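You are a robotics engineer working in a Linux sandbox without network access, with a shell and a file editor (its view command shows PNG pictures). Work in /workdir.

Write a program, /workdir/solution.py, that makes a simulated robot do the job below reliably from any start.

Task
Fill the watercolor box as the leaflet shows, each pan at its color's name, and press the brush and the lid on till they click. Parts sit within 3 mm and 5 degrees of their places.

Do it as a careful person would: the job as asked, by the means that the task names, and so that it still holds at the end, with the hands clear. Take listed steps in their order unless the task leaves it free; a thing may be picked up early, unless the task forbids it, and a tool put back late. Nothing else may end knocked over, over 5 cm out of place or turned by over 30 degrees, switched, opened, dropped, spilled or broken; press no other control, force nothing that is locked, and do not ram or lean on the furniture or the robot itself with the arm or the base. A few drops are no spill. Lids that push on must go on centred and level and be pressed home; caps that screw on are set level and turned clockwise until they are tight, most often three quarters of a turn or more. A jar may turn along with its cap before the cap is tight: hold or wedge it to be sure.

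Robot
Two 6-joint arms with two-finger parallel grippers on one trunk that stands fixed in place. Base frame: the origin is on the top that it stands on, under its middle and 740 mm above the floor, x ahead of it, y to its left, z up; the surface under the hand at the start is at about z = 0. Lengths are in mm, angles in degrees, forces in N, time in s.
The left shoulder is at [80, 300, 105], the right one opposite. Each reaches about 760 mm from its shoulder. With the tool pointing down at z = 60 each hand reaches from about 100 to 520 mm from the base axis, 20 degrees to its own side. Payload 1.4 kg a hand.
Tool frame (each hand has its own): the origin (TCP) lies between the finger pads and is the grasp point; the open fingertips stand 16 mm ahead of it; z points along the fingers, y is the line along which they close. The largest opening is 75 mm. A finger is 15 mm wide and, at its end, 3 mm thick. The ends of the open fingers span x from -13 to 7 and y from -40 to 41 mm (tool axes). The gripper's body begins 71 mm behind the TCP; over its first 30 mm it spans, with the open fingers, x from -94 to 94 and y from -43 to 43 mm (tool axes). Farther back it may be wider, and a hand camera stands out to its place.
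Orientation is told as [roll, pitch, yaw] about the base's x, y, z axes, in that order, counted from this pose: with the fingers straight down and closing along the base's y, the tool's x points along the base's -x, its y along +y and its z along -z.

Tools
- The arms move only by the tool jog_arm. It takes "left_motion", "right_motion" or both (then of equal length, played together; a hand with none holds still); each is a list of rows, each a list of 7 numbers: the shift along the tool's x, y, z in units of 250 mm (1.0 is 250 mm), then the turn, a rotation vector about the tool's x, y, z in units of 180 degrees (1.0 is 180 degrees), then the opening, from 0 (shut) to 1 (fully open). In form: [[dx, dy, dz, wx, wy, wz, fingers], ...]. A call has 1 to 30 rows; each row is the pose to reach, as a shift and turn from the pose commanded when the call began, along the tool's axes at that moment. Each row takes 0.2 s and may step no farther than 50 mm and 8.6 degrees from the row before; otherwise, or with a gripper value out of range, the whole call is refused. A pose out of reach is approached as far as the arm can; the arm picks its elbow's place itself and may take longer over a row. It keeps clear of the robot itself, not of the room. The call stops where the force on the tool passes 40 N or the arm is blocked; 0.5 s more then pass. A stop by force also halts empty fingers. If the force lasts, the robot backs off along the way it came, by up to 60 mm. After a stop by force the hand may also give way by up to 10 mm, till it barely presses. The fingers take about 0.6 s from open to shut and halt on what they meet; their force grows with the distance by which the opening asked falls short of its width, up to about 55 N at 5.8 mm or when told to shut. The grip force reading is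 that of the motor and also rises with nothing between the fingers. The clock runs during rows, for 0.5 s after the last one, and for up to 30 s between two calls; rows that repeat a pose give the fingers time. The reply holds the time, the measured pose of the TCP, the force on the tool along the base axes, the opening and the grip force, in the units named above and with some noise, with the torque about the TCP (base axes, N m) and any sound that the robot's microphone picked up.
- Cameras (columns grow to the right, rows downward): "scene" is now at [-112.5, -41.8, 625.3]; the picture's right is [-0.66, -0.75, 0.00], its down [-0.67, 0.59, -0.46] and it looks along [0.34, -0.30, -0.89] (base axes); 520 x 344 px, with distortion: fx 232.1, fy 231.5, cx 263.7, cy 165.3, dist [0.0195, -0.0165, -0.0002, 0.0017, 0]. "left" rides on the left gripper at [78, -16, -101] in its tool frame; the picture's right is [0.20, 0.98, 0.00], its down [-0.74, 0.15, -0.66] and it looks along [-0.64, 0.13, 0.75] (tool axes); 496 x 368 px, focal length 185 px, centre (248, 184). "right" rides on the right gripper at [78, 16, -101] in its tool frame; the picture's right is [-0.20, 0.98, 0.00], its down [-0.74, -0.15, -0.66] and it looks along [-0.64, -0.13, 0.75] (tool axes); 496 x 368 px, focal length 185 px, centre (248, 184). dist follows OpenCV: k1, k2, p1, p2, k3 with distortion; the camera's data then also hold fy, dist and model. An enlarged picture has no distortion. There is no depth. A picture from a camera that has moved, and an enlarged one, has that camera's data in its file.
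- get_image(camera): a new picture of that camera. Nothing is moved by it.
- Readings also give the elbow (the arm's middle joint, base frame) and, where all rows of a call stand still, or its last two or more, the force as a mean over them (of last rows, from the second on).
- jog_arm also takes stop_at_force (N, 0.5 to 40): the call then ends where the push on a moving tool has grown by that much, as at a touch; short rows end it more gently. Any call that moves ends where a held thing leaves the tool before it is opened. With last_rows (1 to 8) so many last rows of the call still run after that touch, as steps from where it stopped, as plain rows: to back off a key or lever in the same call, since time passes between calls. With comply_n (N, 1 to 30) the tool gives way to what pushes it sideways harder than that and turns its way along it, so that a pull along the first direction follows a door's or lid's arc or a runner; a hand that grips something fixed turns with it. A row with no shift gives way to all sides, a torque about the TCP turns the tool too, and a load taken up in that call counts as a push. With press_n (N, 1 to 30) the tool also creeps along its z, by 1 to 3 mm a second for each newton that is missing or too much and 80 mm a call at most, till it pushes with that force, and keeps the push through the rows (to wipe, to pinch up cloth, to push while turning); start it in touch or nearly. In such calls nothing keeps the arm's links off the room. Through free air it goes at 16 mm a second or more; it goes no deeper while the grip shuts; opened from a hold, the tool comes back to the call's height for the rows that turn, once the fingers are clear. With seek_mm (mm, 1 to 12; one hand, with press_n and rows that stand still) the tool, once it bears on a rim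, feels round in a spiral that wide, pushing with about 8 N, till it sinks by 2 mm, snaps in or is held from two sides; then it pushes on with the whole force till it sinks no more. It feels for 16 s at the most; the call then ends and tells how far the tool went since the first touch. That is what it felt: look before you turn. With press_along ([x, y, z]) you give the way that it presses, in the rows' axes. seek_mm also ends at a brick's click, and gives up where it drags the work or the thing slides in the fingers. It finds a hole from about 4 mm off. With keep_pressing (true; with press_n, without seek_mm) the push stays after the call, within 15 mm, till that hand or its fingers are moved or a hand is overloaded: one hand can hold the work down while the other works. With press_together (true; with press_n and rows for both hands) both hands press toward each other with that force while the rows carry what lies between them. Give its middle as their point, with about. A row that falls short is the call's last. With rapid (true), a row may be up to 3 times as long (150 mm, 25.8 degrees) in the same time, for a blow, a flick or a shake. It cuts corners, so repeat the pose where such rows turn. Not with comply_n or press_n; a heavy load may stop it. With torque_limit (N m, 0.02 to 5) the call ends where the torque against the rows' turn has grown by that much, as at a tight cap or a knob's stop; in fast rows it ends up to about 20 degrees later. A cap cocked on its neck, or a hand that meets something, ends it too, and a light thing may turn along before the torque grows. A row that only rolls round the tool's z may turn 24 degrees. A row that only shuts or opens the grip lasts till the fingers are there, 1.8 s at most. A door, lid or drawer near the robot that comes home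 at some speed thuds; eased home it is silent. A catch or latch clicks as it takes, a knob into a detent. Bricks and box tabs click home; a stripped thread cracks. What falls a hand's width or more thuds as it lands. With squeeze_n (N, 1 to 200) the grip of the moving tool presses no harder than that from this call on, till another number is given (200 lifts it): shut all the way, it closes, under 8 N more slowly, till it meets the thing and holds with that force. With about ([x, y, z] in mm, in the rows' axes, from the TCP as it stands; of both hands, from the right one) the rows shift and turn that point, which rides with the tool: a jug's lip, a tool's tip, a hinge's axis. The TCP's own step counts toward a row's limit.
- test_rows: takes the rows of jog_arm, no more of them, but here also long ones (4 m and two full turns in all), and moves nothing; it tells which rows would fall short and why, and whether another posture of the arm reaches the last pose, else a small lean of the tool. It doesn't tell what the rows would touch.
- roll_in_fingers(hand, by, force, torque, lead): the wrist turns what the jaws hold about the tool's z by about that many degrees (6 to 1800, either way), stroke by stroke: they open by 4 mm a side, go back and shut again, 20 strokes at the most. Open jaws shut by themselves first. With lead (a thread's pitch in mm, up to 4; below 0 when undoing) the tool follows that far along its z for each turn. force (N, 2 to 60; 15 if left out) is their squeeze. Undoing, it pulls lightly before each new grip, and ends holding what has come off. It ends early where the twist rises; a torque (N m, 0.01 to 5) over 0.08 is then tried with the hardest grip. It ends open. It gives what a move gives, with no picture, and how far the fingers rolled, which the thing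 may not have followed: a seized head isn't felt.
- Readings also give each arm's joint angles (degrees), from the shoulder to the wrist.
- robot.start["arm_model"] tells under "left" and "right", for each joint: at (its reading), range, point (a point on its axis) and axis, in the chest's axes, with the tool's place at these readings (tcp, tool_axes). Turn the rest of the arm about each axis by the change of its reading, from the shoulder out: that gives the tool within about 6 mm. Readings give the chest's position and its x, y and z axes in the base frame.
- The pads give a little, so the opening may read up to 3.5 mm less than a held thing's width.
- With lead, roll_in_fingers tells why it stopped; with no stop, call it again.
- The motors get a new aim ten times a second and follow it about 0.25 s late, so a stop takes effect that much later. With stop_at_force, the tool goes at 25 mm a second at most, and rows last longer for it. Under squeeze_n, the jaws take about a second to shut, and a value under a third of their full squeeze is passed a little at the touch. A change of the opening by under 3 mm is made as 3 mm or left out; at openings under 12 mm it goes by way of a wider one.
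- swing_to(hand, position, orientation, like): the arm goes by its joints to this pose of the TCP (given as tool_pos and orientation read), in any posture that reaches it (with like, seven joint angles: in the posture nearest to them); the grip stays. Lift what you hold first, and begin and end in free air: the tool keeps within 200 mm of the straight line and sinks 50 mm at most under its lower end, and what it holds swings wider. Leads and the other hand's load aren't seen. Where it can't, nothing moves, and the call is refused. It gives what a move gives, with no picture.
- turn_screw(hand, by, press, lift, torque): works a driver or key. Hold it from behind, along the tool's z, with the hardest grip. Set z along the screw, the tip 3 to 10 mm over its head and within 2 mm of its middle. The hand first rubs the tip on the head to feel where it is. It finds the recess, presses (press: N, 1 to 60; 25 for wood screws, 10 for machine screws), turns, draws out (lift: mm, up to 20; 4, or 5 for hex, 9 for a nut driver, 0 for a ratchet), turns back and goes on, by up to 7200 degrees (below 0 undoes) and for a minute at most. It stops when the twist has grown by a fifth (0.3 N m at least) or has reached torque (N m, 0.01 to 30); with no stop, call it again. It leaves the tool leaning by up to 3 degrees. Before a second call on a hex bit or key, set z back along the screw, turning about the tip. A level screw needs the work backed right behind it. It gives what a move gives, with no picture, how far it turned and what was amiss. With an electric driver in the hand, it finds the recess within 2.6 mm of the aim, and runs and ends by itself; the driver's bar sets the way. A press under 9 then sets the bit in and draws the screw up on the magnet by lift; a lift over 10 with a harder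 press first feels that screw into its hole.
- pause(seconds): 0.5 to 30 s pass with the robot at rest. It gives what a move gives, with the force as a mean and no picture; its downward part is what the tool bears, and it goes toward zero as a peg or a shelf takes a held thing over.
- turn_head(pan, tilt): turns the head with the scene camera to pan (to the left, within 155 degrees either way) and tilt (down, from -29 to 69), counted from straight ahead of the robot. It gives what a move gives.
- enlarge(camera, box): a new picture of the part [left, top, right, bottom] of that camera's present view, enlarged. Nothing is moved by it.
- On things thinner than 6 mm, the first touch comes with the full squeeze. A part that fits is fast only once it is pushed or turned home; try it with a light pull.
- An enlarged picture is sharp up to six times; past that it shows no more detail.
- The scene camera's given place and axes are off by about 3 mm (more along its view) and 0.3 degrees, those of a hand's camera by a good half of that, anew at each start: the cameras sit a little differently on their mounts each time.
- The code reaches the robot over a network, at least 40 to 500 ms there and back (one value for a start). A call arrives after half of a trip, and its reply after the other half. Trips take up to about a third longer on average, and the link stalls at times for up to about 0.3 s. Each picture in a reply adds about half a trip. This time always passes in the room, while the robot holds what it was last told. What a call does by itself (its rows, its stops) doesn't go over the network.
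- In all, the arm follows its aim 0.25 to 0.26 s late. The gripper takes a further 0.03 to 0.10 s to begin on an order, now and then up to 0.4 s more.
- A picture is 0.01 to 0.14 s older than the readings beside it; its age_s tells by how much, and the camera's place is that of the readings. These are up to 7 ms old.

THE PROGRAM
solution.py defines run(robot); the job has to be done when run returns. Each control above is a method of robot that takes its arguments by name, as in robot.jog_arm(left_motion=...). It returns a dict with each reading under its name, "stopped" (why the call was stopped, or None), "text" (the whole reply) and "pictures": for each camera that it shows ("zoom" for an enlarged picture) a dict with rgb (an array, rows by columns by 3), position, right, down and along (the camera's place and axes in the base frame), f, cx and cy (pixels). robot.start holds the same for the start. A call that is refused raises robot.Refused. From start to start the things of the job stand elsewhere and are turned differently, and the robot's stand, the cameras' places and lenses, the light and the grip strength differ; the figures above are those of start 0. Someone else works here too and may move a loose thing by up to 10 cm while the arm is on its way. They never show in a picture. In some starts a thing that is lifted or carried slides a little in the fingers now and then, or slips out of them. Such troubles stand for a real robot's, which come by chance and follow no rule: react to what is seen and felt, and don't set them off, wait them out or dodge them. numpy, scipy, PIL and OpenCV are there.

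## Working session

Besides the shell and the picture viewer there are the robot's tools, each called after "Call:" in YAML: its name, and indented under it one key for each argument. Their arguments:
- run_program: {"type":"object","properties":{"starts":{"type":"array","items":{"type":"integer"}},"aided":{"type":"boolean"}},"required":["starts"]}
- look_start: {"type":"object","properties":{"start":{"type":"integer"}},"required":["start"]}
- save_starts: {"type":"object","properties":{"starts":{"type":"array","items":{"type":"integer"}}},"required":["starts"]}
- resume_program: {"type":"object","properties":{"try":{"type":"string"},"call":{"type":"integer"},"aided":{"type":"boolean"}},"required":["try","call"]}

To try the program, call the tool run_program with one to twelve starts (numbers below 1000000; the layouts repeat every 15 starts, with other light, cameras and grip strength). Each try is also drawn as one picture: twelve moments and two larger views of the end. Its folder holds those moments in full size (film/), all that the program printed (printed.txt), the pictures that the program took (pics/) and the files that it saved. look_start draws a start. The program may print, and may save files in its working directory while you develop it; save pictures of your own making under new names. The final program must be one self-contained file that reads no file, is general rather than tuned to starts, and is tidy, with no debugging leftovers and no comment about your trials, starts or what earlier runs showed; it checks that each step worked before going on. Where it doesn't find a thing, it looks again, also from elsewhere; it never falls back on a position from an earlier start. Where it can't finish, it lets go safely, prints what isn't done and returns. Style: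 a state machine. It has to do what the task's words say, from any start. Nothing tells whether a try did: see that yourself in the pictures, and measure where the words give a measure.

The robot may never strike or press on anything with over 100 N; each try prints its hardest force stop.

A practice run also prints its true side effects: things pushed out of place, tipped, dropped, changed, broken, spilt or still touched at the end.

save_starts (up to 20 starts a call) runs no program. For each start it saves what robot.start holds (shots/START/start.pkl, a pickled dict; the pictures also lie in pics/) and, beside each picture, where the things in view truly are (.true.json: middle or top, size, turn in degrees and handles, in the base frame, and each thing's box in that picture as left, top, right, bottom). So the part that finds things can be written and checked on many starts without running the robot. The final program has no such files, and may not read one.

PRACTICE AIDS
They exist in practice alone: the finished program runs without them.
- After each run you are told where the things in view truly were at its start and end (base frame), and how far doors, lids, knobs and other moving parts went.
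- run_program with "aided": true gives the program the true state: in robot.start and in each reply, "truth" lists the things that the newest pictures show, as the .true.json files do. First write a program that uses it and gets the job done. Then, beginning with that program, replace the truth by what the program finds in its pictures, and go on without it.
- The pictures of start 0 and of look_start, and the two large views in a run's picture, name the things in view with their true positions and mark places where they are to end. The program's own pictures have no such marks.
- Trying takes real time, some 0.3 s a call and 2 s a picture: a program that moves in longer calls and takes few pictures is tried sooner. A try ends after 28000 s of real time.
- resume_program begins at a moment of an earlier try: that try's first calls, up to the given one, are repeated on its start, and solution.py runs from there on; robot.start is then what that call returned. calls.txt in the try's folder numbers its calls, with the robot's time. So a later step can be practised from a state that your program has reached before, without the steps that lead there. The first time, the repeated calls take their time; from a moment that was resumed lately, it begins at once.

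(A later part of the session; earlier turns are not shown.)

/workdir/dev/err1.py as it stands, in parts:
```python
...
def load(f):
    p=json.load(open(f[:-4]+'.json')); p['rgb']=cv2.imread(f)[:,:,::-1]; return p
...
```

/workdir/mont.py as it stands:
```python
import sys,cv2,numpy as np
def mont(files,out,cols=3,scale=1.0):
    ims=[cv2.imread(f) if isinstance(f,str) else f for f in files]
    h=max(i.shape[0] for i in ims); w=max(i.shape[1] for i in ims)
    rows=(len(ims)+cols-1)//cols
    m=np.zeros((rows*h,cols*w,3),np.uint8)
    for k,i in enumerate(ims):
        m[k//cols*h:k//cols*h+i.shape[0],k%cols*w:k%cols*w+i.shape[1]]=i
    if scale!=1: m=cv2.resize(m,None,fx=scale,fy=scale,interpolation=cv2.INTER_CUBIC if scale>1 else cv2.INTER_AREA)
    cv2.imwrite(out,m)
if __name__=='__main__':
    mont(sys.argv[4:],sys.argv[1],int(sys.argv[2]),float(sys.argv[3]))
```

```bash
cd /workdir; cat dev/ba0.py dev/err1.py dev/err3.py dev/util.py; cat shots/0/pics/000_scene.true.json | head -c 3000; ls shots/0/pics
```

```text
from util import *
from scipy.ndimage import map_coordinates
from scipy.optimize import least_squares
G0=dict(hb=6.,hd=12.,dx=127.,dy=67.,pw=25.,pl=37.,pitch=29.,x0=-103.5,py=31.,pd=5.,lx0=-118.5,lx1=26.5,ly0=51.5,ly1=64.5,bw=23.,b0=1.5,b1=4.1,
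  vx=50.5,vy=35.5,vr=10.5,vd=5.,cx=96.5,cy=31.5,cr=19.5,cd=5.,sx=93.5,sy=-29.5,sw=45.,sd=5.,lz=0.)
def rect(cx,cy,w,l,z,step=3.):
    P=[];N=[]
    for (nx,ny),a,b in (((1,0),w,l),((-1,0),w,l),((0,1),l,w),((0,-1),l,w)):
        n=max(1,int(round(step[0 if ny else 1]))) if isinstance(step,tuple) else 0
        for s in (np.arange(n)+.5)/n-.5:
            s*=max(b-2,b*0.5)
            P.append((cx+nx*a/2-ny*s,cy+ny*a/2+nx*s,z)); N.append((nx,ny,0))
    return np.array(P),np.array(N,float)
def circ(cx,cy,r,z,n):
    a=np.arange(n)*2*np.pi/n; N=np.stack([np.cos(a),np.sin(a),0*a],1)
    return N*r+(cx,cy,z),N
def model(g):
    # list of (name,P,N,polarity(outside brighter=+1),mode) mode: all / in (wall seen from inside) / back / front
    E=[]
    def add(n,PN,pol,mode): E.append((n,PN[0],PN[1],pol,mode))
    add('base',rect(0,0,262,142,g['hb'],(60,36)),1,'back')
    add('foot',rect(0,0,262,142,0,(60,36)),1,'front')
    add('deck',rect(0,0,2*g['dx'],2*g['dy'],g['hd'],(60,36)),0,'deck')
    for s in (1,-1):
        add('label',rect((g['lx0']+g['lx1'])/2,s*(g['ly0']+g['ly1'])/2,g['lx1']-g['lx0'],g['ly1']-g['ly0'],g['hd']+g['lz'],(40,4)),-1,'all')
        yb=g['ly0'] if s>0 else -g['ly1']
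        for i in range(5):
            x=g['x0']+i*g['pitch']
            add('bar',rect(x,yb+(g['b0']+g['b1'])/2,g['bw'],g['b1']-g['b0'],g['hd']+g['lz'],(5,1)),1,'all')
            add('pocket',rect(x,s*g['py'],g['pw'],g['pl'],g['hd'],(6,9)),1,'all')
            add('floor',rect(x,s*g['py'],g['pw'],g['pl'],g['hd']-g['pd'],(4,6)),-1,'back')
    add('dish',rect(g['sx'],g['sy'],g['sw'],g['sw'],g['hd'],(12,12)),1,'all')
    add('dishf',rect(g['sx'],g['sy'],g['sw'],g['sw'],g['hd']-g['sd'],(8,8)),-1,'back')
    for k in 'vc':
        add(k,circ(g[k+'x'],g[k+'y'],g[k+'r'],g['hd'],30),1,'all')
        add(k+'f',circ(g[k+'x'],g[k+'y'],g[k+'r'],g['hd']-g[k+'d'],30),-1,'back')
    P=np.vstack([e[1] for e in E]);N=np.vstack([e[2] for e in E])
    rep=lambda i:np.concatenate([[e[i]]*len(e[1]) for e in E])
    return P,N,rep(3),rep(4),rep(0)
def visible(P,N,mode,Tco):
    c=np.linalg.inv(Tco)[:3,3]; d=c-P; s=(d*N).sum(1)/d[:,2]
    return (mode=='all')|((mode=='back')&(s<-0.15)&(P[:,2]<100))|((mode=='front')&(s>0.1))|((mode=='deck')&((s>0.3)|(s<-1.0)))
def gray(p,sig):
    k=('g',sig)
    if k not in p:
        g=np.sqrt(p['rgb'].min(2).astype(np.float32)+5)
        p[k]=cv2.GaussianBlur(g,(0,0),sig)
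    return p[k]
def measure(p,Tco,P,N,pol,rng,sig=0.8,thr=0.12):
    uv=project(p,Tco,P); t=project(p,Tco,P+np.cross([0,0,1],N)*0.1)-uv; t/=np.linalg.norm(t,axis=1)[:,None]
    n=np.stack([t[:,1],-t[:,0]],1); o=project(p,Tco,P+N*0.1)-uv; n*=np.sign((n*o).sum(1))[:,None]
    H,W=p['rgb'].shape[:2]; Q=P@Tco[:3,:3].T+Tco[:3,3]
    ok=(uv[:,0]>3)&(uv[:,0]<W-3)&(uv[:,1]>3)&(uv[:,1]<H-3)&(Q[:,2]>20)
    s=np.arange(-rng-1,rng+1.01,0.5); g=gray(p,sig)
    prof=0
    for a in (-1.5,0,1.5):
        xy=(uv[:,None]+n[:,None]*s[None,:,None]+t[:,None]*a-0.5).astype(np.float32)
        prof=prof+cv2.remap(g,xy[...,0],xy[...,1],cv2.INTER_CUBIC,borderMode=cv2.BORDER_REPLICATE)/3
    d=prof[:,2:]-prof[:,:-2]; s=s[1:-1]
    d=np.where(pol[:,None]==0,abs(d),d*pol[:,None])
    pk=(d[:,1:-1]>d[:,:-2])&(d[:,1:-1]>=d[:,2:])&(d[:,1:-1]>thr)
    sc=np.where(pk,d[:,1:-1]*np.exp(-(s[1:-1]/rng)**2),0); k=sc.argmax(1)+1; i=np.arange(len(P))
    a,b,c=d[i,k-1],d[i,k],d[i,k+1]
    off=s[k]+0.25*(a-c)/np.minimum(a-2*b+c,-1e-9)
    found=ok&(sc.max(1)>0)
    return uv+n*off[:,None],n,found,b,ok
def step(x): return pose(Rotation.from_rotvec(x[3:]/100).as_matrix(),x[:3])
def refine(pics,T,M,ranges):
    P,N,pol,mode,name=M
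    for rng in ranges:
        v=visible(P,N,mode,T); A=[];B=[];tot=0;W=[]
        for p in pics:
            z=p['f']/184.6 if p.get('hand',1) else p['f']/500
            m,n,f,b,ok=measure(p,T,P[v],N[v],pol[v],max(rng*z,1.5),sig=max(0.7,round(rng*z/6,1)),thr=0.1)
            Pv=P[v][f]; uv=project(p,T,Pv); r=((m[f]-uv)*n[f]).sum(1); tot+=ok.sum()
            J=np.stack([((project(p,step(e*1e-3)@T,Pv)-uv)*n[f]).sum(1)*1e3 for e in np.eye(6)],1)
            A.append(J/z);B.append(r/z);W.append(np.minimum(b[f],1.0))
        A=np.vstack(A);B=np.concatenate(B);W=np.concatenate(W);x=np.zeros(6)
        for c in (1,0.6,0.4,0.3,0.3):
            w=W/(1+((B-A@x)/(c*rng))**2)**2
            x=np.linalg.solve(A.T@(A*w[:,None])+np.eye(6)*0.3,A.T@(w*B))
        T=step(x)@T
    r=B-A@x
    return T,(W*(abs(r)<0.5)).sum()/max(tot,1),np.median(abs(r))
def draw(p,T,M,s=1):
    P,N,pol,mode,name=M; v=visible(P,N,mode,T)
    im=cv2.resize(p['rgb'][:,:,::-1],None,fx=s,fy=s,interpolation=cv2.INTER_CUBIC)
    for u in project(p,T,P[v]):
        if abs(u).max()<5000: cv2.circle(im,(int((u[0]*s-.5)*16),int((u[1]*s-.5)*16)),10,(0,255,0),-1,cv2.LINE_AA,4)
    return im
if __name__=='__main__':
    L=pickle.load(open('../runs/004_start0/log.pkl','rb')); M=model(G0)
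    views=[]
    for i,(n,k,r,t) in enumerate(L):
        if n=='get_image': views.append([r['pictures']['right']]+[L[i+j][2]['pictures']['zoom'] for j in range(1,5)]); views[-1][0]['read']=L[i-1][2]
    Tw=pose(rot(Z,-90),(293,-309,0)); rs=np.random.RandomState(0); out=[];ims=[]
    for v in views:
        T0=np.linalg.inv(campose(v[0]))@Tw; best=None
        for k in range(40):
            T,s,m=refine(v[:1],step(rs.randn(6)*[3,3,3,4,4,3]*(k>0))@T0,M,(12,8,6,4,3,2,1.5))
            if best is None or s>best[1]: best=(T,s,m)
        T,s,m=refine(v,best[0],M,(1.5,1,1))
        C=Tw@np.linalg.inv(T); C0=campose(v[0])
        print('%.2f %.2f'%(s,m),np.round(C[:3,3]-C0[:3,3],1),np.round(Rotation.from_matrix(C[:3,:3]@C0[:3,:3].T).as_rotvec(degrees=True),1))
        out.append((v,T)); ims.append(draw(v[0],T,M))
    pickle.dump(out,open('views0.pkl','wb')); mont(ims,'../pics/a.png',3)
from ba0 import *
import json
G=dict(G0); G.update(hb=5.,hd=11.5,dx=127,dy=67,pw=25.2,pl=37.2,x0=-102,pd=5.5,lx0=-116.7,lx1=28.6,ly0=52,ly1=64.35,bw=22.8,b0=1.23,b1=3.76,vx=53,vy=35,vr=10.55,vd=5.4,cx=99,cy=31,cr=19.55,cd=5.4,sx=96,sy=-30,sw=45.2,sd=5.4)
M=model(G)
def mount(h):
    s=-SIDE[h]; a=np.array([-78,-16*s,101+0.]); 
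    return None
def load(f):
    p=json.load(open(f[:-4]+'.json')); p['rgb']=cv2.imread(f)[:,:,::-1]; return p
def about(c,x): return pose(None,c)@step(x)@pose(None,-c)
if __name__=='__main__':
  out={}
  for run,h,Tw in (('005_start4','right',pose(rot(Z,3),(503,-43,0))),('005_start5','left',pose(rot(Z,-157.6),(211,64,0))),('004_start0','right',pose(rot(Z,-90),(293,-309,0)))):
    d=pickle.load(open('../shots/%s/start.pkl'%run.split('start')[1],'rb'))
    Mt=np.linalg.inv(from_reading(d[h+'_tool_pos'],d[h+'_orientation']))@campose(d['pictures'][h]); print(np.round(Mt,3))
    rs=np.random.RandomState(0); last=None; res=[]
    for f in sorted(glob.glob(f'../runs/{run}/pics/*_{h}.png'))[1:]:
        p=load(f); C0=campose(p); Tt=C0@np.linalg.inv(Mt); best=None
        for k in range(30):
            x=rs.randn(6)*[2,2,2,4,4,4] if last is None or k>8 else last+rs.randn(6)*[1,1,1,1,1,1]*(k>0)
            T,s,m=refine([p],np.linalg.inv(about(Tt[:3,3],x)@C0)@Tw,M,(8,6,4,3,2,1.5,1))
            if best is None or s>best[1]: best=(T,s,m)
            if s>0.6 and last is not None: break
        T,s,m=best; Tr=Tw@np.linalg.inv(T)@np.linalg.inv(Mt)
        rv=Rotation.from_matrix(Tr[:3,:3]@Tt[:3,:3].T).as_rotvec(); dp=Tr[:3,3]-Tt[:3,3]
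        if s>0.5: last=np.r_[dp,rv*100]
        print(f[-13:-9],'%.2f %.2f'%(s,m),np.round(Tt[:3,3],1),np.round(ik(h,Tt)).astype(int),np.round(dp,2),np.round(np.degrees(rv),2))
        res.append((Tt,Tr,s))
    out[run]=(h,res)
  pickle.dump(out,open('err1.pkl','wb'))
from ba0 import *
np.set_printoptions(suppress=True,linewidth=200)
D=pickle.load(open('err1.pkl','rb'))
exec(open('err2.py').read().split('for run')[0].split("'rb'))")[1])
def fk2(h,q,e):
    T=pose(None,(60,300*SIDE[h],105))@step(e[0])@pose(rot(Z,q[0]))@step(e[1])@pose(rot(Y,q[1]),(20,0,0))@step(e[2])@pose(rot(Y,q[2]),(0,0,264))@step(e[3])@pose(rot(Y,q[3]),(-60,0,245))@step(e[4])@pose(rot(X,q[4]),(0,0,74))@step(e[5])@pose(rot(Z,q[5]))@pose(None,(44,0,166.5))@step(e[6])
    return T
for run,(h,res) in D.items():
    Q=[ik(h,r[0]) for r in res]; S=[np.sign(Q[i]-Q[i-1]) if i else np.zeros(6) for i in range(len(Q))]
    keep=[i for i,r in enumerate(res) if r[2]>0.34 and not('start5' in run and i>14)]
    TQ=[torques(h,q) for q in Q]
    for name,w in (('base',[0,0,0,0]),('+flex',[1,0,0,0]),('+back',[1,1,0,0]),('+geo',[1,1,1,0]),('+cart',[1,1,0,1])):
        def f(x,pr=1):
            o=[]; e=x[18:60].reshape(7,6).copy(); e[1:6]*=w[2]
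            for i in keep:
                T=fk2(h,Q[i]+x[:6]+w[0]*x[6:12]*TQ[i]+w[1]*x[12:18]*S[i],e); Tr=res[i][1]
                T[:3,3]+=w[3]*x[60:69].reshape(3,3)@(T[:3,3]-res[keep[0]][0][:3,3])/100
                o.append(np.r_[T[:3,3]-Tr[:3,3],Rotation.from_matrix(T[:3,:3]@Tr[:3,:3].T).as_rotvec(degrees=True)*3])
            o=np.array(o)
            return np.r_[o.ravel(),x[:6]*0.05,x[6:12]*0.5,x[12:18]*.5,x[18:24]*[.03,.03,.03,.2,.2,.5],x[24:54]*.2,x[54:60]*[.2,.2,.2,1,1,1],x[60:]*.2] if pr else o
        x=least_squares(f,np.zeros(69)).x; o=f(x,0)
        print(run,name,'rms',np.round(o.std(0)/[1,1,1,3,3,3],2),'off',np.round(x[:6],1),'base',np.round(x[18:24],1),'flex',np.round(x[6:12],2),'back',np.round(x[12:18],2),'mount',np.round(x[54:60],1))
        if w[2]: print(np.round(x[24:54].reshape(5,6),1).tolist())
        if w[3]: print(np.round(x[60:],1))
import numpy as np,cv2,pickle,sys,glob
sys.path.insert(0,'/workdir')
from mont import mont
from kin import *
def campose(p):
    R=np.array([p['right'],p['down'],p['along']]).T
    U,_,V=np.linalg.svd(R)
    return pose(U@V,p['position'])
def project(p,Tco,P):
    Q=P@Tco[:3,:3].T+Tco[:3,3]
    return np.stack([p['cx']+p['f']*Q[...,0]/Q[...,2],p['cy']+p.get('fy',p['f'])*Q[...,1]/Q[...,2]],-1)
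def rectify(p,Tco,z,xr,yr,s,grid=10,gain=1.0):
    xs=np.arange(xr[0],xr[1],1/s); ys=np.arange(yr[1],yr[0],-1/s)
    G=np.stack(list(np.meshgrid(xs,ys))+[np.full((len(ys),len(xs)),z)],-1)
    uv=(project(p,Tco,G)-0.5).astype(np.float32)
    im=cv2.remap(p['rgb'][:,:,::-1],uv[...,0],uv[...,1],cv2.INTER_CUBIC)
    im=np.clip(255*(im/255.)**(1/gain),0,255).astype(np.uint8)
    if grid:
        for x in range(int(np.ceil(xr[0]/grid))*grid,int(xr[1]),grid):
            for y in range(int(np.ceil(yr[0]/grid))*grid,int(yr[1]),grid):
                cv2.circle(im,(int(round((x-xr[0])*s)),int(round((yr[1]-y)*s))),1,(0,255,255) if x%50 and y%50 else (0,0,255),-1)
            cv2.putText(im,str(x),(int((x-xr[0])*s)-10,12),0,0.35,(255,0,0))
        for y in range(int(np.ceil(yr[0]/grid))*grid,int(yr[1]),grid): cv2.putText(im,str(y),(0,int((yr[1]-y)*s)+4),0,0.35,(255,0,0))
    return im
{"time_s": 0.0, "things": [{"name": "watercolor tray", "centre": [293.0, -309.0, 14.0], "size": [262.0, 142.0, 28.0], "yaw": -90.0, "tilt": 0, "foot_top_z": [0.0, 28.0], "box": [199, 91, 269, 158]}, {"name": "yellow paint pan", "centre": [185.0, 10.0, 7.0], "size": [24.0, 36.0, 14.0], "yaw": -116.0, "tilt": 0, "foot_top_z": [0.0, 14.0], "box": [173, 198, 184, 213]}, {"name": "orange paint pan", "centre": [109.0, -27.0, 7.0], "size": [24.0, 36.0, 14.0], "yaw": -58.0, "tilt": 0, "foot_top_z": [0.0, 14.0], "box": [197, 210, 213, 224]}, {"name": "red paint pan", "centre": [260.0, -6.0, 7.0], "size": [24.0, 36.0, 14.0], "yaw": 47.0, "tilt": 0, "foot_top_z": [0.0, 14.0], "box": [164, 177, 176, 190]}, {"name": "pink paint pan", "centre": [267.0, 71.0, 7.0], "size": [24.0, 36.0, 14.0], "yaw": 133.0, "tilt": 0, "foot_top_z": [0.0, 14.0], "box": [135, 193, 152, 204]}, {"name": "purple paint pan", "centre": [109.0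, 43.0, 7.0], "size": [24.0, 36.0, 14.0], "yaw": 160.0, "tilt": 0, "foot_top_z": [0.0, 14.0], "box": [175, 228, 191, 243]}, {"name": "blue paint pan", "centre": [439.0, -116.0, 7.0], "size": [24.0, 36.0, 14.0], "yaw": -81.0, "tilt": 0, "foot_top_z": [0.0, 14.0], "box": [163, 119, 177, 131]}, {"name": "teal paint pan", "centre": [318.0, -84.0, 7.0], "size": [24.0, 36.0, 14.0], "yaw": -160.0, "tilt": 0, "foot_top_z": [0.0, 14.0], "box": [175, 148, 189, 162]}, {"name": "green paint pan", "centre": [189.0, -204.0, 7.0], "size": [24.0, 36.0, 14.0], "yaw": 171.0, "tilt": 0, "foot_top_z": [0.0, 14.0], "box": [232, 153, 245, 166]}, {"name": "brown paint pan", "centre": [224.0, -95.0, 7.0], "size": [24.0, 36.0, 14.0], "yaw": 74.0, "tilt": 0, "foot_top_z": [0.0, 14.0], "box": [196, 166, 208, 181]}, {"name": "black paint pan", "centre": [372.0, -134.0, 7.0], "size": [24.0, 36.0, 14.0], "yaw": -128.0, "tilt": 0, "foot_top_z": [0.0, 14.0], "box": [181, 129, 191, 140]}, {"name": "amber vial", "centre": [147.0, -271.0, 15.0], "size": [20.0, 20.0, 30.0], "yaw": 74.0, "tilt": 0, "foot_top_z": [0.0, 30.0], "box": [261, 151, 268, 160]}, {"name": "steel water cup", "centre": [432.0, -270.0, 14.0], "size": [38.0, 38.0, 28.0], "yaw": -76.0, "tilt": 0, "foot_top_z": [0.0, 28.0], "box": [204, 94, 216, 108]}, {"name": "square mixing dish", "centre": [419.0, 50.0, 9.0], "size": [44.0, 44.0, 18.0], "yaw": -57.0, "tilt": 0, "foot_top_z": [0.0, 18.0], "box": [114, 149, 136, 167]}, {"name": "travel brush", "centre": [430.0, -419.0, 17.0], "size": [150.0, 10.0, 10.0], "yaw": -75.0, "tilt": 0, "foot_top_z": [12.0, 22.0], "box": [231, 74, 250, 94]}, {"name": "clear lid", "centre": [208.0, -689.0, 30.0], "size": [261.0, 141.0, 60.0], "yaw": 37.0, "tilt": 0, "foot_top_z": [0.0, 60.0], "box": [301, 56, 380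, 102]}]}000_left.json
000_left.png
000_left.true.json
000_right.json
000_right.png
000_right.true.json
000_scene.json
000_scene.png
000_scene.true.json
```

View /workdir/start0/pics/000_scene.png

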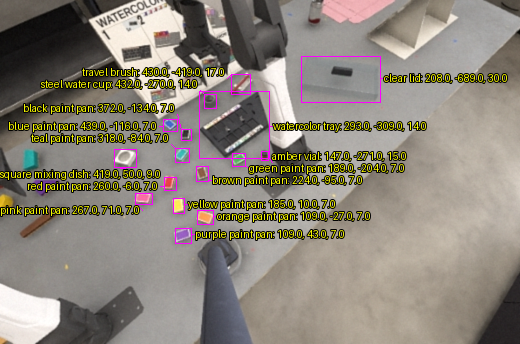

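```bash
cd /workdir; cat solution.py | tail -60; ls runs/004_start0 runs/004_start0/pics runs/006_start7 runs/006_start7/pics
```

```text
            return r
        return f
    def save(s): pickle.dump(s.log,open('log.pkl','wb'))
def read(R,h): return from_reading(R.last[h+'_tool_pos'],R.last[h+'_orientation'])
def rows_to(A,B,g,step=40,ang=7):
    D=np.linalg.inv(A)@B; rv=Rotation.from_matrix(D[:3,:3]).as_rotvec(degrees=True)
    n=int(max(1,np.ceil(np.linalg.norm(D[:3,3])/step),np.ceil(np.linalg.norm(rv)/ang)))
    return [list(D[:3,3]*k/n/250)+list(rv*k/n/180)+[g] for k in range(1,n+1)]
def go(R,h,B,g=1.0,**k):
    r=R.jog_arm(**{h+'_motion':rows_to(read(R,h),B,g)},**k)
    T=read(R,h)
    print(h,'err',np.round(T[:3,3]-B[:3,3],1),np.round(Rotation.from_matrix(T[:3,:3]@B[:3,:3].T).as_rotvec(degrees=True),1),r[h+'_ft_force'],r['stopped'],'t',r['t'],'real %.1f'%R.log[-1][3],list(r['pictures']))
    return r
def proj(p,P):
    d=np.array(P,float)-p['position']
    return p['cx']+p['f']*d@p['right']/(d@p['along']), p['cy']+p['f']*d@p['down']/(d@p['along'])
def zoom(R,cam,p,P,w):
    u,v=proj(p,P); H,W=p['rgb'].shape[:2]; h=w*H/W
    u=np.clip(u,w/2,W-w/2); v=np.clip(v,h/2,H-h/2)
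    return R.enlarge(camera=cam,box=[int(u-w/2),int(v-h/2),int(u+w/2),int(v+h/2)])
LO=np.array([-148,-88,16,-88,-88,-118.]);HI=np.array([148,118,175,88,88,118.])
def okq(q,m=4): return q is not None and (q>LO+m).all() and (q<HI-m).all()
CMD={}
def goq(R,h,B,g=1.0,quiet=True):
    A=CMD.get(h,read(R,h)); qa=ik(h,A); qb=ik(h,B)
    n=int(max(2,np.ceil(max(abs(qb-qa).max()/5,Rotation.from_matrix(A[:3,:3].T@B[:3,:3]).magnitude()*57.3/5)),np.ceil(np.linalg.norm(B[:3,3]-A[:3,3])/30)))
    Ts=[fk(h,qa+(qb-qa)*k/n) for k in range(1,n+1)]
    while Ts:
        rows=[]
        for T in Ts[:18]:
            D=np.linalg.inv(A)@T; rows.append(list(D[:3,3]/250)+list(Rotation.from_matrix(D[:3,:3]).as_rotvec(degrees=True)/180)+[g])
        A=Ts[:18][-1]; Ts=Ts[18:]
        r=R.jog_arm(**{h+'_motion':rows})
    CMD[h]=B; T=read(R,h)
    if not quiet or r['stopped']: print(h,'err',np.round(T[:3,3]-B[:3,3],1),np.round(Rotation.from_matrix(T[:3,:3]@B[:3,:3].T).as_rotvec(degrees=True),1),r[h+'_ft_force'],r['stopped'])
    return r
def tiles(R,cam='scene',W=520,H=344,n=3,k=2.5):
    w,h=W/k,H/k
    return [R.enlarge(camera=cam,box=[int(x),int(y),int(x+w),int(y+h)])['pictures']['zoom'] for y in np.linspace(0,H-h,n) for x in np.linspace(0,W-w,n)]
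def run(robot):
    R=Log(robot)
    tr=[t for t in robot.start['truth'] if 'tray' in t['name']][0]; c=np.array(tr['centre']); far=c[0]>400
    if far:
        R.turn_head(pan=25,tilt=48); p=R.get_image(camera='scene')['pictures']['scene']
        zoom(R,'scene',p,(520,250,120),200)
        R.turn_head(pan=80,tilt=48); p=R.get_image(camera='scene')['pictures']['scene']
        zoom(R,'scene',p,(450,250,120),200)
        R.save(); return
    h='right'
    goq(R,h,tool((230,-440,100),-40))
    for g in (1.0,0.48,0.0):
        R.jog_arm(right_motion=[[0,0,0,0,0,0,g]]); R.enlarge(camera=h,box=[165,130,331,253])
    R.turn_head(pan=0,tilt=50); p=R.get_image(camera='scene')['pictures']['scene']
    P=np.array([250,-20,300.]); v=P-p['position']; v/=np.linalg.norm(v)
    z=np.array([0.3,1,0.]); z-=v*(z@v); z/=np.linalg.norm(z)
    for y in (v,np.cross(z,v),-v,-np.cross(z,v)):
        T=pose(np.array([np.cross(y,z),y,z]).T,P)
        if okq(ik('right',T),2):
            goq(R,'right',T,g=0.48,quiet=False); zoom(R,'scene',p,P-z*90,200);zoom(R,'scene',p,P-z*15,60)
    R.save()
runs/004_start0:
calls.txt
film
film.png
log.pkl
pics
printed.txt
solution.py

runs/004_start0/pics:
000_left.json
000_left.png
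000_right.json
000_right.png
000_scene.json
000_scene.png
003_zoom.json
003_zoom.png
007_zoom.json
007_zoom.png
011_zoom.json
011_zoom.png
016_right.json
016_right.png
017_zoom.json
017_zoom.png
018_zoom.json
018_zoom.png
019_zoom.json
019_zoom.png
020_zoom.json
020_zoom.png
025_right.json
025_right.png
026_zoom.json
026_zoom.png
028_zoom.json
028_zoom.png
029_zoom.json
029_zoom.png
030_zoom.json
030_zoom.png
035_right.json
035_right.png
036_zoom.json
036_zoom.png
037_zoom.json
037_zoom.png
038_zoom.json
038_zoom.png
039_zoom.json
039_zoom.png
044_right.json
044_right.png
045_zoom.json
045_zoom.png
046_zoom.json
046_zoom.png
047_zoom.json
047_zoom.png
048_zoom.json
048_zoom.png
053_right.json
053_right.png
054_zoom.json
054_zoom.png
056_zoom.json
056_zoom.png
057_zoom.json
057_zoom.png
058_zoom.json
058_zoom.png
063_right.json
063_right.png
064_zoom.json
064_zoom.png
065_zoom.json
065_zoom.png
066_zoom.json
066_zoom.png
068_zoom.json
068_zoom.png
073_right.json
073_right.png
074_zoom.json
074_zoom.png
075_zoom.json
075_zoom.png
076_zoom.json
076_zoom.png
077_zoom.json
077_zoom.png
082_right.json
082_right.png
083_zoom.json
083_zoom.png
084_zoom.json
084_zoom.png
085_zoom.json
085_zoom.png
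087_zoom.json
087_zoom.png

runs/006_start7:
calls.txt
film
film.png
log.pkl
pics
printed.txt
solution.py

runs/006_start7/pics:
000_left.json
000_left.png
000_right.json
000_right.png
000_scene.json
000_scene.png
002_scene.json
002_scene.png
003_zoom.json
003_zoom.png
005_scene.json
005_scene.png
006_zoom.json
006_zoom.png
```

```bash
cd /workdir; python3 mont.py pics/a.png 3 1 runs/004_start0/pics/{016_right,017_zoom,018_zoom,044_right,063_right,082_right}.png; cat runs/004_start0/calls.txt | head -30; cat runs/004_start0/printed.txt | tail -5
```

```text
1 2.4 s jog_arm
2 3.5 s jog_arm
3 4.0 s enlarge
4 7.8 s jog_arm
5 9.0 s jog_arm
6 9.4 s enlarge
7 11.8 s jog_arm
8 13.1 s jog_arm
9 13.6 s enlarge
10 19.9 s jog_arm
11 21.0 s jog_arm
12 22.2 s jog_arm
13 22.6 s get_image
14 23.3 s enlarge
15 23.9 s enlarge
16 24.6 s enlarge
17 25.3 s enlarge
18 27.1 s jog_arm
19 28.3 s jog_arm
20 29.5 s jog_arm
21 30.0 s get_image
22 30.7 s enlarge
23 31.3 s enlarge
24 32.0 s enlarge
25 32.7 s enlarge
26 34.5 s jog_arm
27 35.7 s jog_arm
28 37.0 s jog_arm
29 37.4 s get_image
30 38.2 s enlarge
right err [0.  0.1 0.3] [ 0.1 -0.  -0.4] [0.8, -0.3, 0.7] None t 82.0 real 2.0 []
right err [-0.2 -0.3 -0.7] [-0.5  0.2  0. ] [-1.7, -1.4, -0.2] None t 83.2 real 1.4 []
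real 1.3764827251434326
2.63 times; it has an f, cx and cy of its own
dict_keys(['stopped', 'text', '2.63 times; it has an f, cx and cy of its own', 'truth', 'pictures'])
```

View /workdir/pics/a.png

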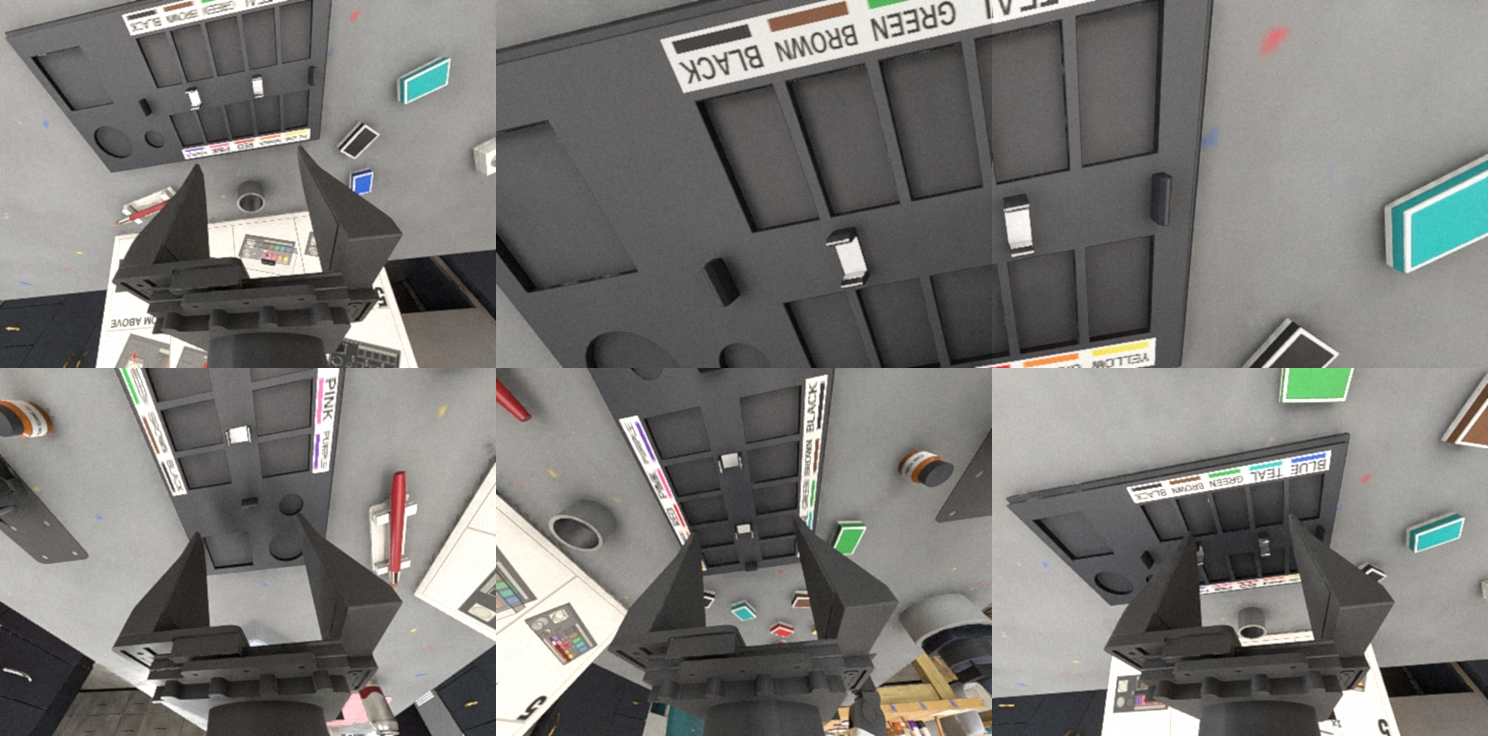

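```bash
cd /workdir/dev; cat err2.py | head -12; python3 err3.py | grep -v '^\[' | grep -v '^ \[' | grep -E 'base rms|flex rms|back rms'; cat ../runs/004_start0/pics/017_zoom.json; python3 -c "
import pickle
L=pickle.load(open('../runs/004_start0/log.pkl','rb'))
print(L[1][2]['text']); p=L[14][2]['pictures']['zoom']; print({k:v for k,v in p.items() if k!='rgb'})
d=L[0][2]; print(d['arm_model']['right'])
"
```

```text
from ba0 import *
np.set_printoptions(suppress=True,linewidth=200)
D=pickle.load(open('err1.pkl','rb'))
def torques(h,q):
    F=frames(h,q); ax=[F[0][:3,2],F[1][:3,1],F[2][:3,1],F[3][:3,1],F[4][:3,0],F[5][:3,2]]
    com=[(1.2,F[1]@[0,0,132,1],1),(1.0,F[2]@[-55,0,125,1],2),(0.45,F[3]@[0,0,55,1],3),(0.4,F[4]@[0,0,10,1],4),(0.6,F[5]@[8,0,80,1],5)]
    return np.array([sum(np.cross((c[:3]-F[j][:3,3])/1000,[0,0,-9.81*m])@ax[j] for m,c,l in com if l>=j) for j in range(6)])
for run,(h,res) in D.items():
    res=[r for r in res if r[2]>0.3]
    if 'start5' in run: res=res[:16]
    Q=[ik(h,r[0]) for r in res]; TQ=[torques(h,q) for q in Q]
    for name,w in (('offsets',[0,0,0]),('+flex',[1,0,0]),('+mount',[1,1,0]),('+gain',[1,1,1])):
005_start4 base rms [0.7  0.64 0.83 0.24 0.19 0.2 ] off [-0.4  1.6  0.4  0.5  0.8 -3.9] base [ 1.6  4.8 -0.2 -0.1 -2.  -0. ] flex [ 0. -0.  0.  0.  0. -0.] back [-0. -0. -0.  0. -0.  0.] mount [ 1.1  0.5 -1.9 -0.1  0.1 -0. ]
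005_start4 +flex rms [0.72 0.63 0.73 0.21 0.12 0.22] off [-0.4  2.  -1.4  0.6  0.8 -3.9] base [ 1.2  4.7  1.5  0.4 -3.  -0. ] flex [0.   0.03 0.33 0.1  1.79 0.  ] back [-0.  0. -0. -0. -0.  0.] mount [ 1.1  0.4  0.6 -0.1  0.2 -0. ]
005_start4 +back rms [0.71 0.58 0.72 0.21 0.11 0.19] off [-0.4  2.3 -1.9  0.4  0.7 -3.9] base [-0.1  4.1  2.1  0.4 -3.1 -0. ] flex [0.   0.02 0.39 0.01 1.9  0.  ] back [-0.07 -0.04  0.01  0.01  0.01 -0.02] mount [ 0.7  0.3  0.3 -0.1  0.2 -0. ]
005_start5 base rms [0.41 0.61 0.77 0.24 0.21 0.14] off [ 0.2 -0.2 -0.1  4.2 -0.5  1.2] base [ 14.2  -1.3 -11.8  -0.4  -1.    0. ] flex [ 0.  0. -0. -0. -0.  0.] back [-0. -0.  0.  0. -0. -0.] mount [-2.8  0.7 -2.2  0.   0.1 -0. ]
005_start5 +flex rms [0.4  0.71 0.65 0.13 0.12 0.13] off [ 0.1 -0.5  1.   4.2 -0.6  1.1] base [ 15.8  -2.3 -10.1  -1.2  -1.4   0. ] flex [ 0.    0.11 -0.16  0.78  1.63  0.  ] back [-0.  0.  0.  0. -0.  0.] mount [-2.5  0.5 -0.3  0.   0.4 -0. ]
005_start5 +back rms [0.42 0.69 0.62 0.14 0.12 0.12] off [ 0.1 -0.6  1.   4.2 -0.6  1. ] base [15.8 -2.3 -9.9 -1.2 -1.3  0. ] flex [-0.    0.12 -0.16  0.76  1.41  0.  ] back [-0.   -0.03  0.02 -0.   -0.03  0.05] mount [-2.5  0.5 -0.3 -0.   0.4 -0. ]
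004_start0 base rms [0.26 0.42 0.21 0.1  0.12 0.12] off [-0.7  0.3  0.9  0.8 -2.2 -3.1] base [ 8.7 -0.6  1.3 -0.2 -1.2 -0. ] flex [ 0. -0.  0. -0. -0.  0.] back [ 0. -0. -0. -0. -0. -0.] mount [ 0.7  0.2  0.2 -0.1 -0.1 -0. ]
004_start0 +flex rms [0.24 0.42 0.08 0.09 0.08 0.12] off [-0.7 -0.3  0.   1.2 -2.2 -3.1] base [ 9.3 -0.6 -0.4 -0.3 -1.2 -0. ] flex [-0.    0.08  0.16  0.23 -0.17  0.  ] back [-0. -0. -0.  0.  0. -0.] mount [ 0.6  0.2 -0.1 -0.1 -0.2 -0. ]
004_start0 +back rms [0.26 0.38 0.14 0.09 0.08 0.09] off [-0.6 -0.1  0.6  1.2 -2.2 -3.1] base [ 8.4 -0.9 -0.4 -0.4 -1.1 -0. ] flex [ 0.    0.06 -0.    0.06 -0.02  0.  ] back [-0.07  0.    0.03  0.04 -0.02  0.02] mount [ 0.8  0.3 -0.1 -0.1 -0.2 -0. ]
{"position": [252.4, -243.2, 200.5], "right": [0.2067, 0.9784, -0.0002], "down": [0.7388, -0.156, 0.6557], "along": [0.6414, -0.1356, -0.7551], "f": 485.2, "cx": 495.1, "cy": 483.7, "age_s": 0.048}t: 2.4
left_tool_pos: [399.0, 297.8, 125.9]
left_orientation: [-0.1, -0.2, 0.1]
left_ft_force: [0.1, -0.1, -0.4]
left_torque: [0.01, 0.02, -0.01]
left_width: 75.1
left_grip_force: 0.1
left_joint angles: [0.3, 24.8, 0.0, 74.0, 81.0, 89.9, 0.3]
left_elbow: [191.1, 299.1, 345.0]
right_tool_pos: [300.4, -19.8, 110.0]
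right_orientation: [0.1, -0.1, 49.9]
right_ft_force: [-3.5, -5.0, -2.5]
right_torque: [-0.01, -0.03, -0.04]
right_width: 75.1
right_grip_force: 0.1
right_joint angles: [49.4, 32.4, 0.0, 66.4, 81.1, 89.9, -0.5]
right_elbow: [165.0, -178.0, 327.9]
right joints allow a turn about the tool's z of: [120.0, -120.0]
chest position: [0.0, 0.1, 105.0]
chest axes: [[1.0, 0.0, 0.0], [0.0, 1.0, 0.0], [0.0, 0.0, 1.0]]
head pan, tilt: [-41.4, 62.9]
{'position': array([ 252.4, -243.2,  200.5]), 'right': array([ 2.067e-01,  9.784e-01, -2.000e-04]), 'down': array([ 0.7388, -0.156 ,  0.6557]), 'along': array([ 0.6414, -0.1356, -0.7551]), 'f': 485.2, 'cx': 495.1, 'cy': 483.7, 'age_s': 0.048}
{'at': [0.2, 24.83, 0.0, 72.89, 82.02, 89.91, 0.45], 'range': [[-148.0, 173.0], [-88.0, 118.0], [0.0, 0.0], [2.0, 175.0], [-88.0, 88.0], [2.0, 178.0], [-118.0, 118.0]], 'point': [[60.0, -300.0, -40.9], [80.0, -299.9, 0.0], [80.0, -299.9, 0.0], [190.9, -299.5, 239.6], [441.7, -298.6, 266.2], [481.5, -298.5, 192.4], [442.2, -298.6, 156.9]], 'axis': [[0.0, 0.0, 1.0], [-0.0036, 1.0, 0.0], [0.0, 0.0, 0.0], [-0.0036, 1.0, 0.0], [-0.0036, 1.0, 0.0], [-1.0, -0.0036, -0.0045], [0.0045, 0.0017, -1.0]], 'slides': [False, False, False, False, False, False, False], 'tcp': [398.8, -298.2, 25.7], 'tool_axes': [[-1.0, 0.0043, -0.0045], [0.0042, 1.0, 0.0017], [0.0045, 0.0017, -1.0]]}
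```

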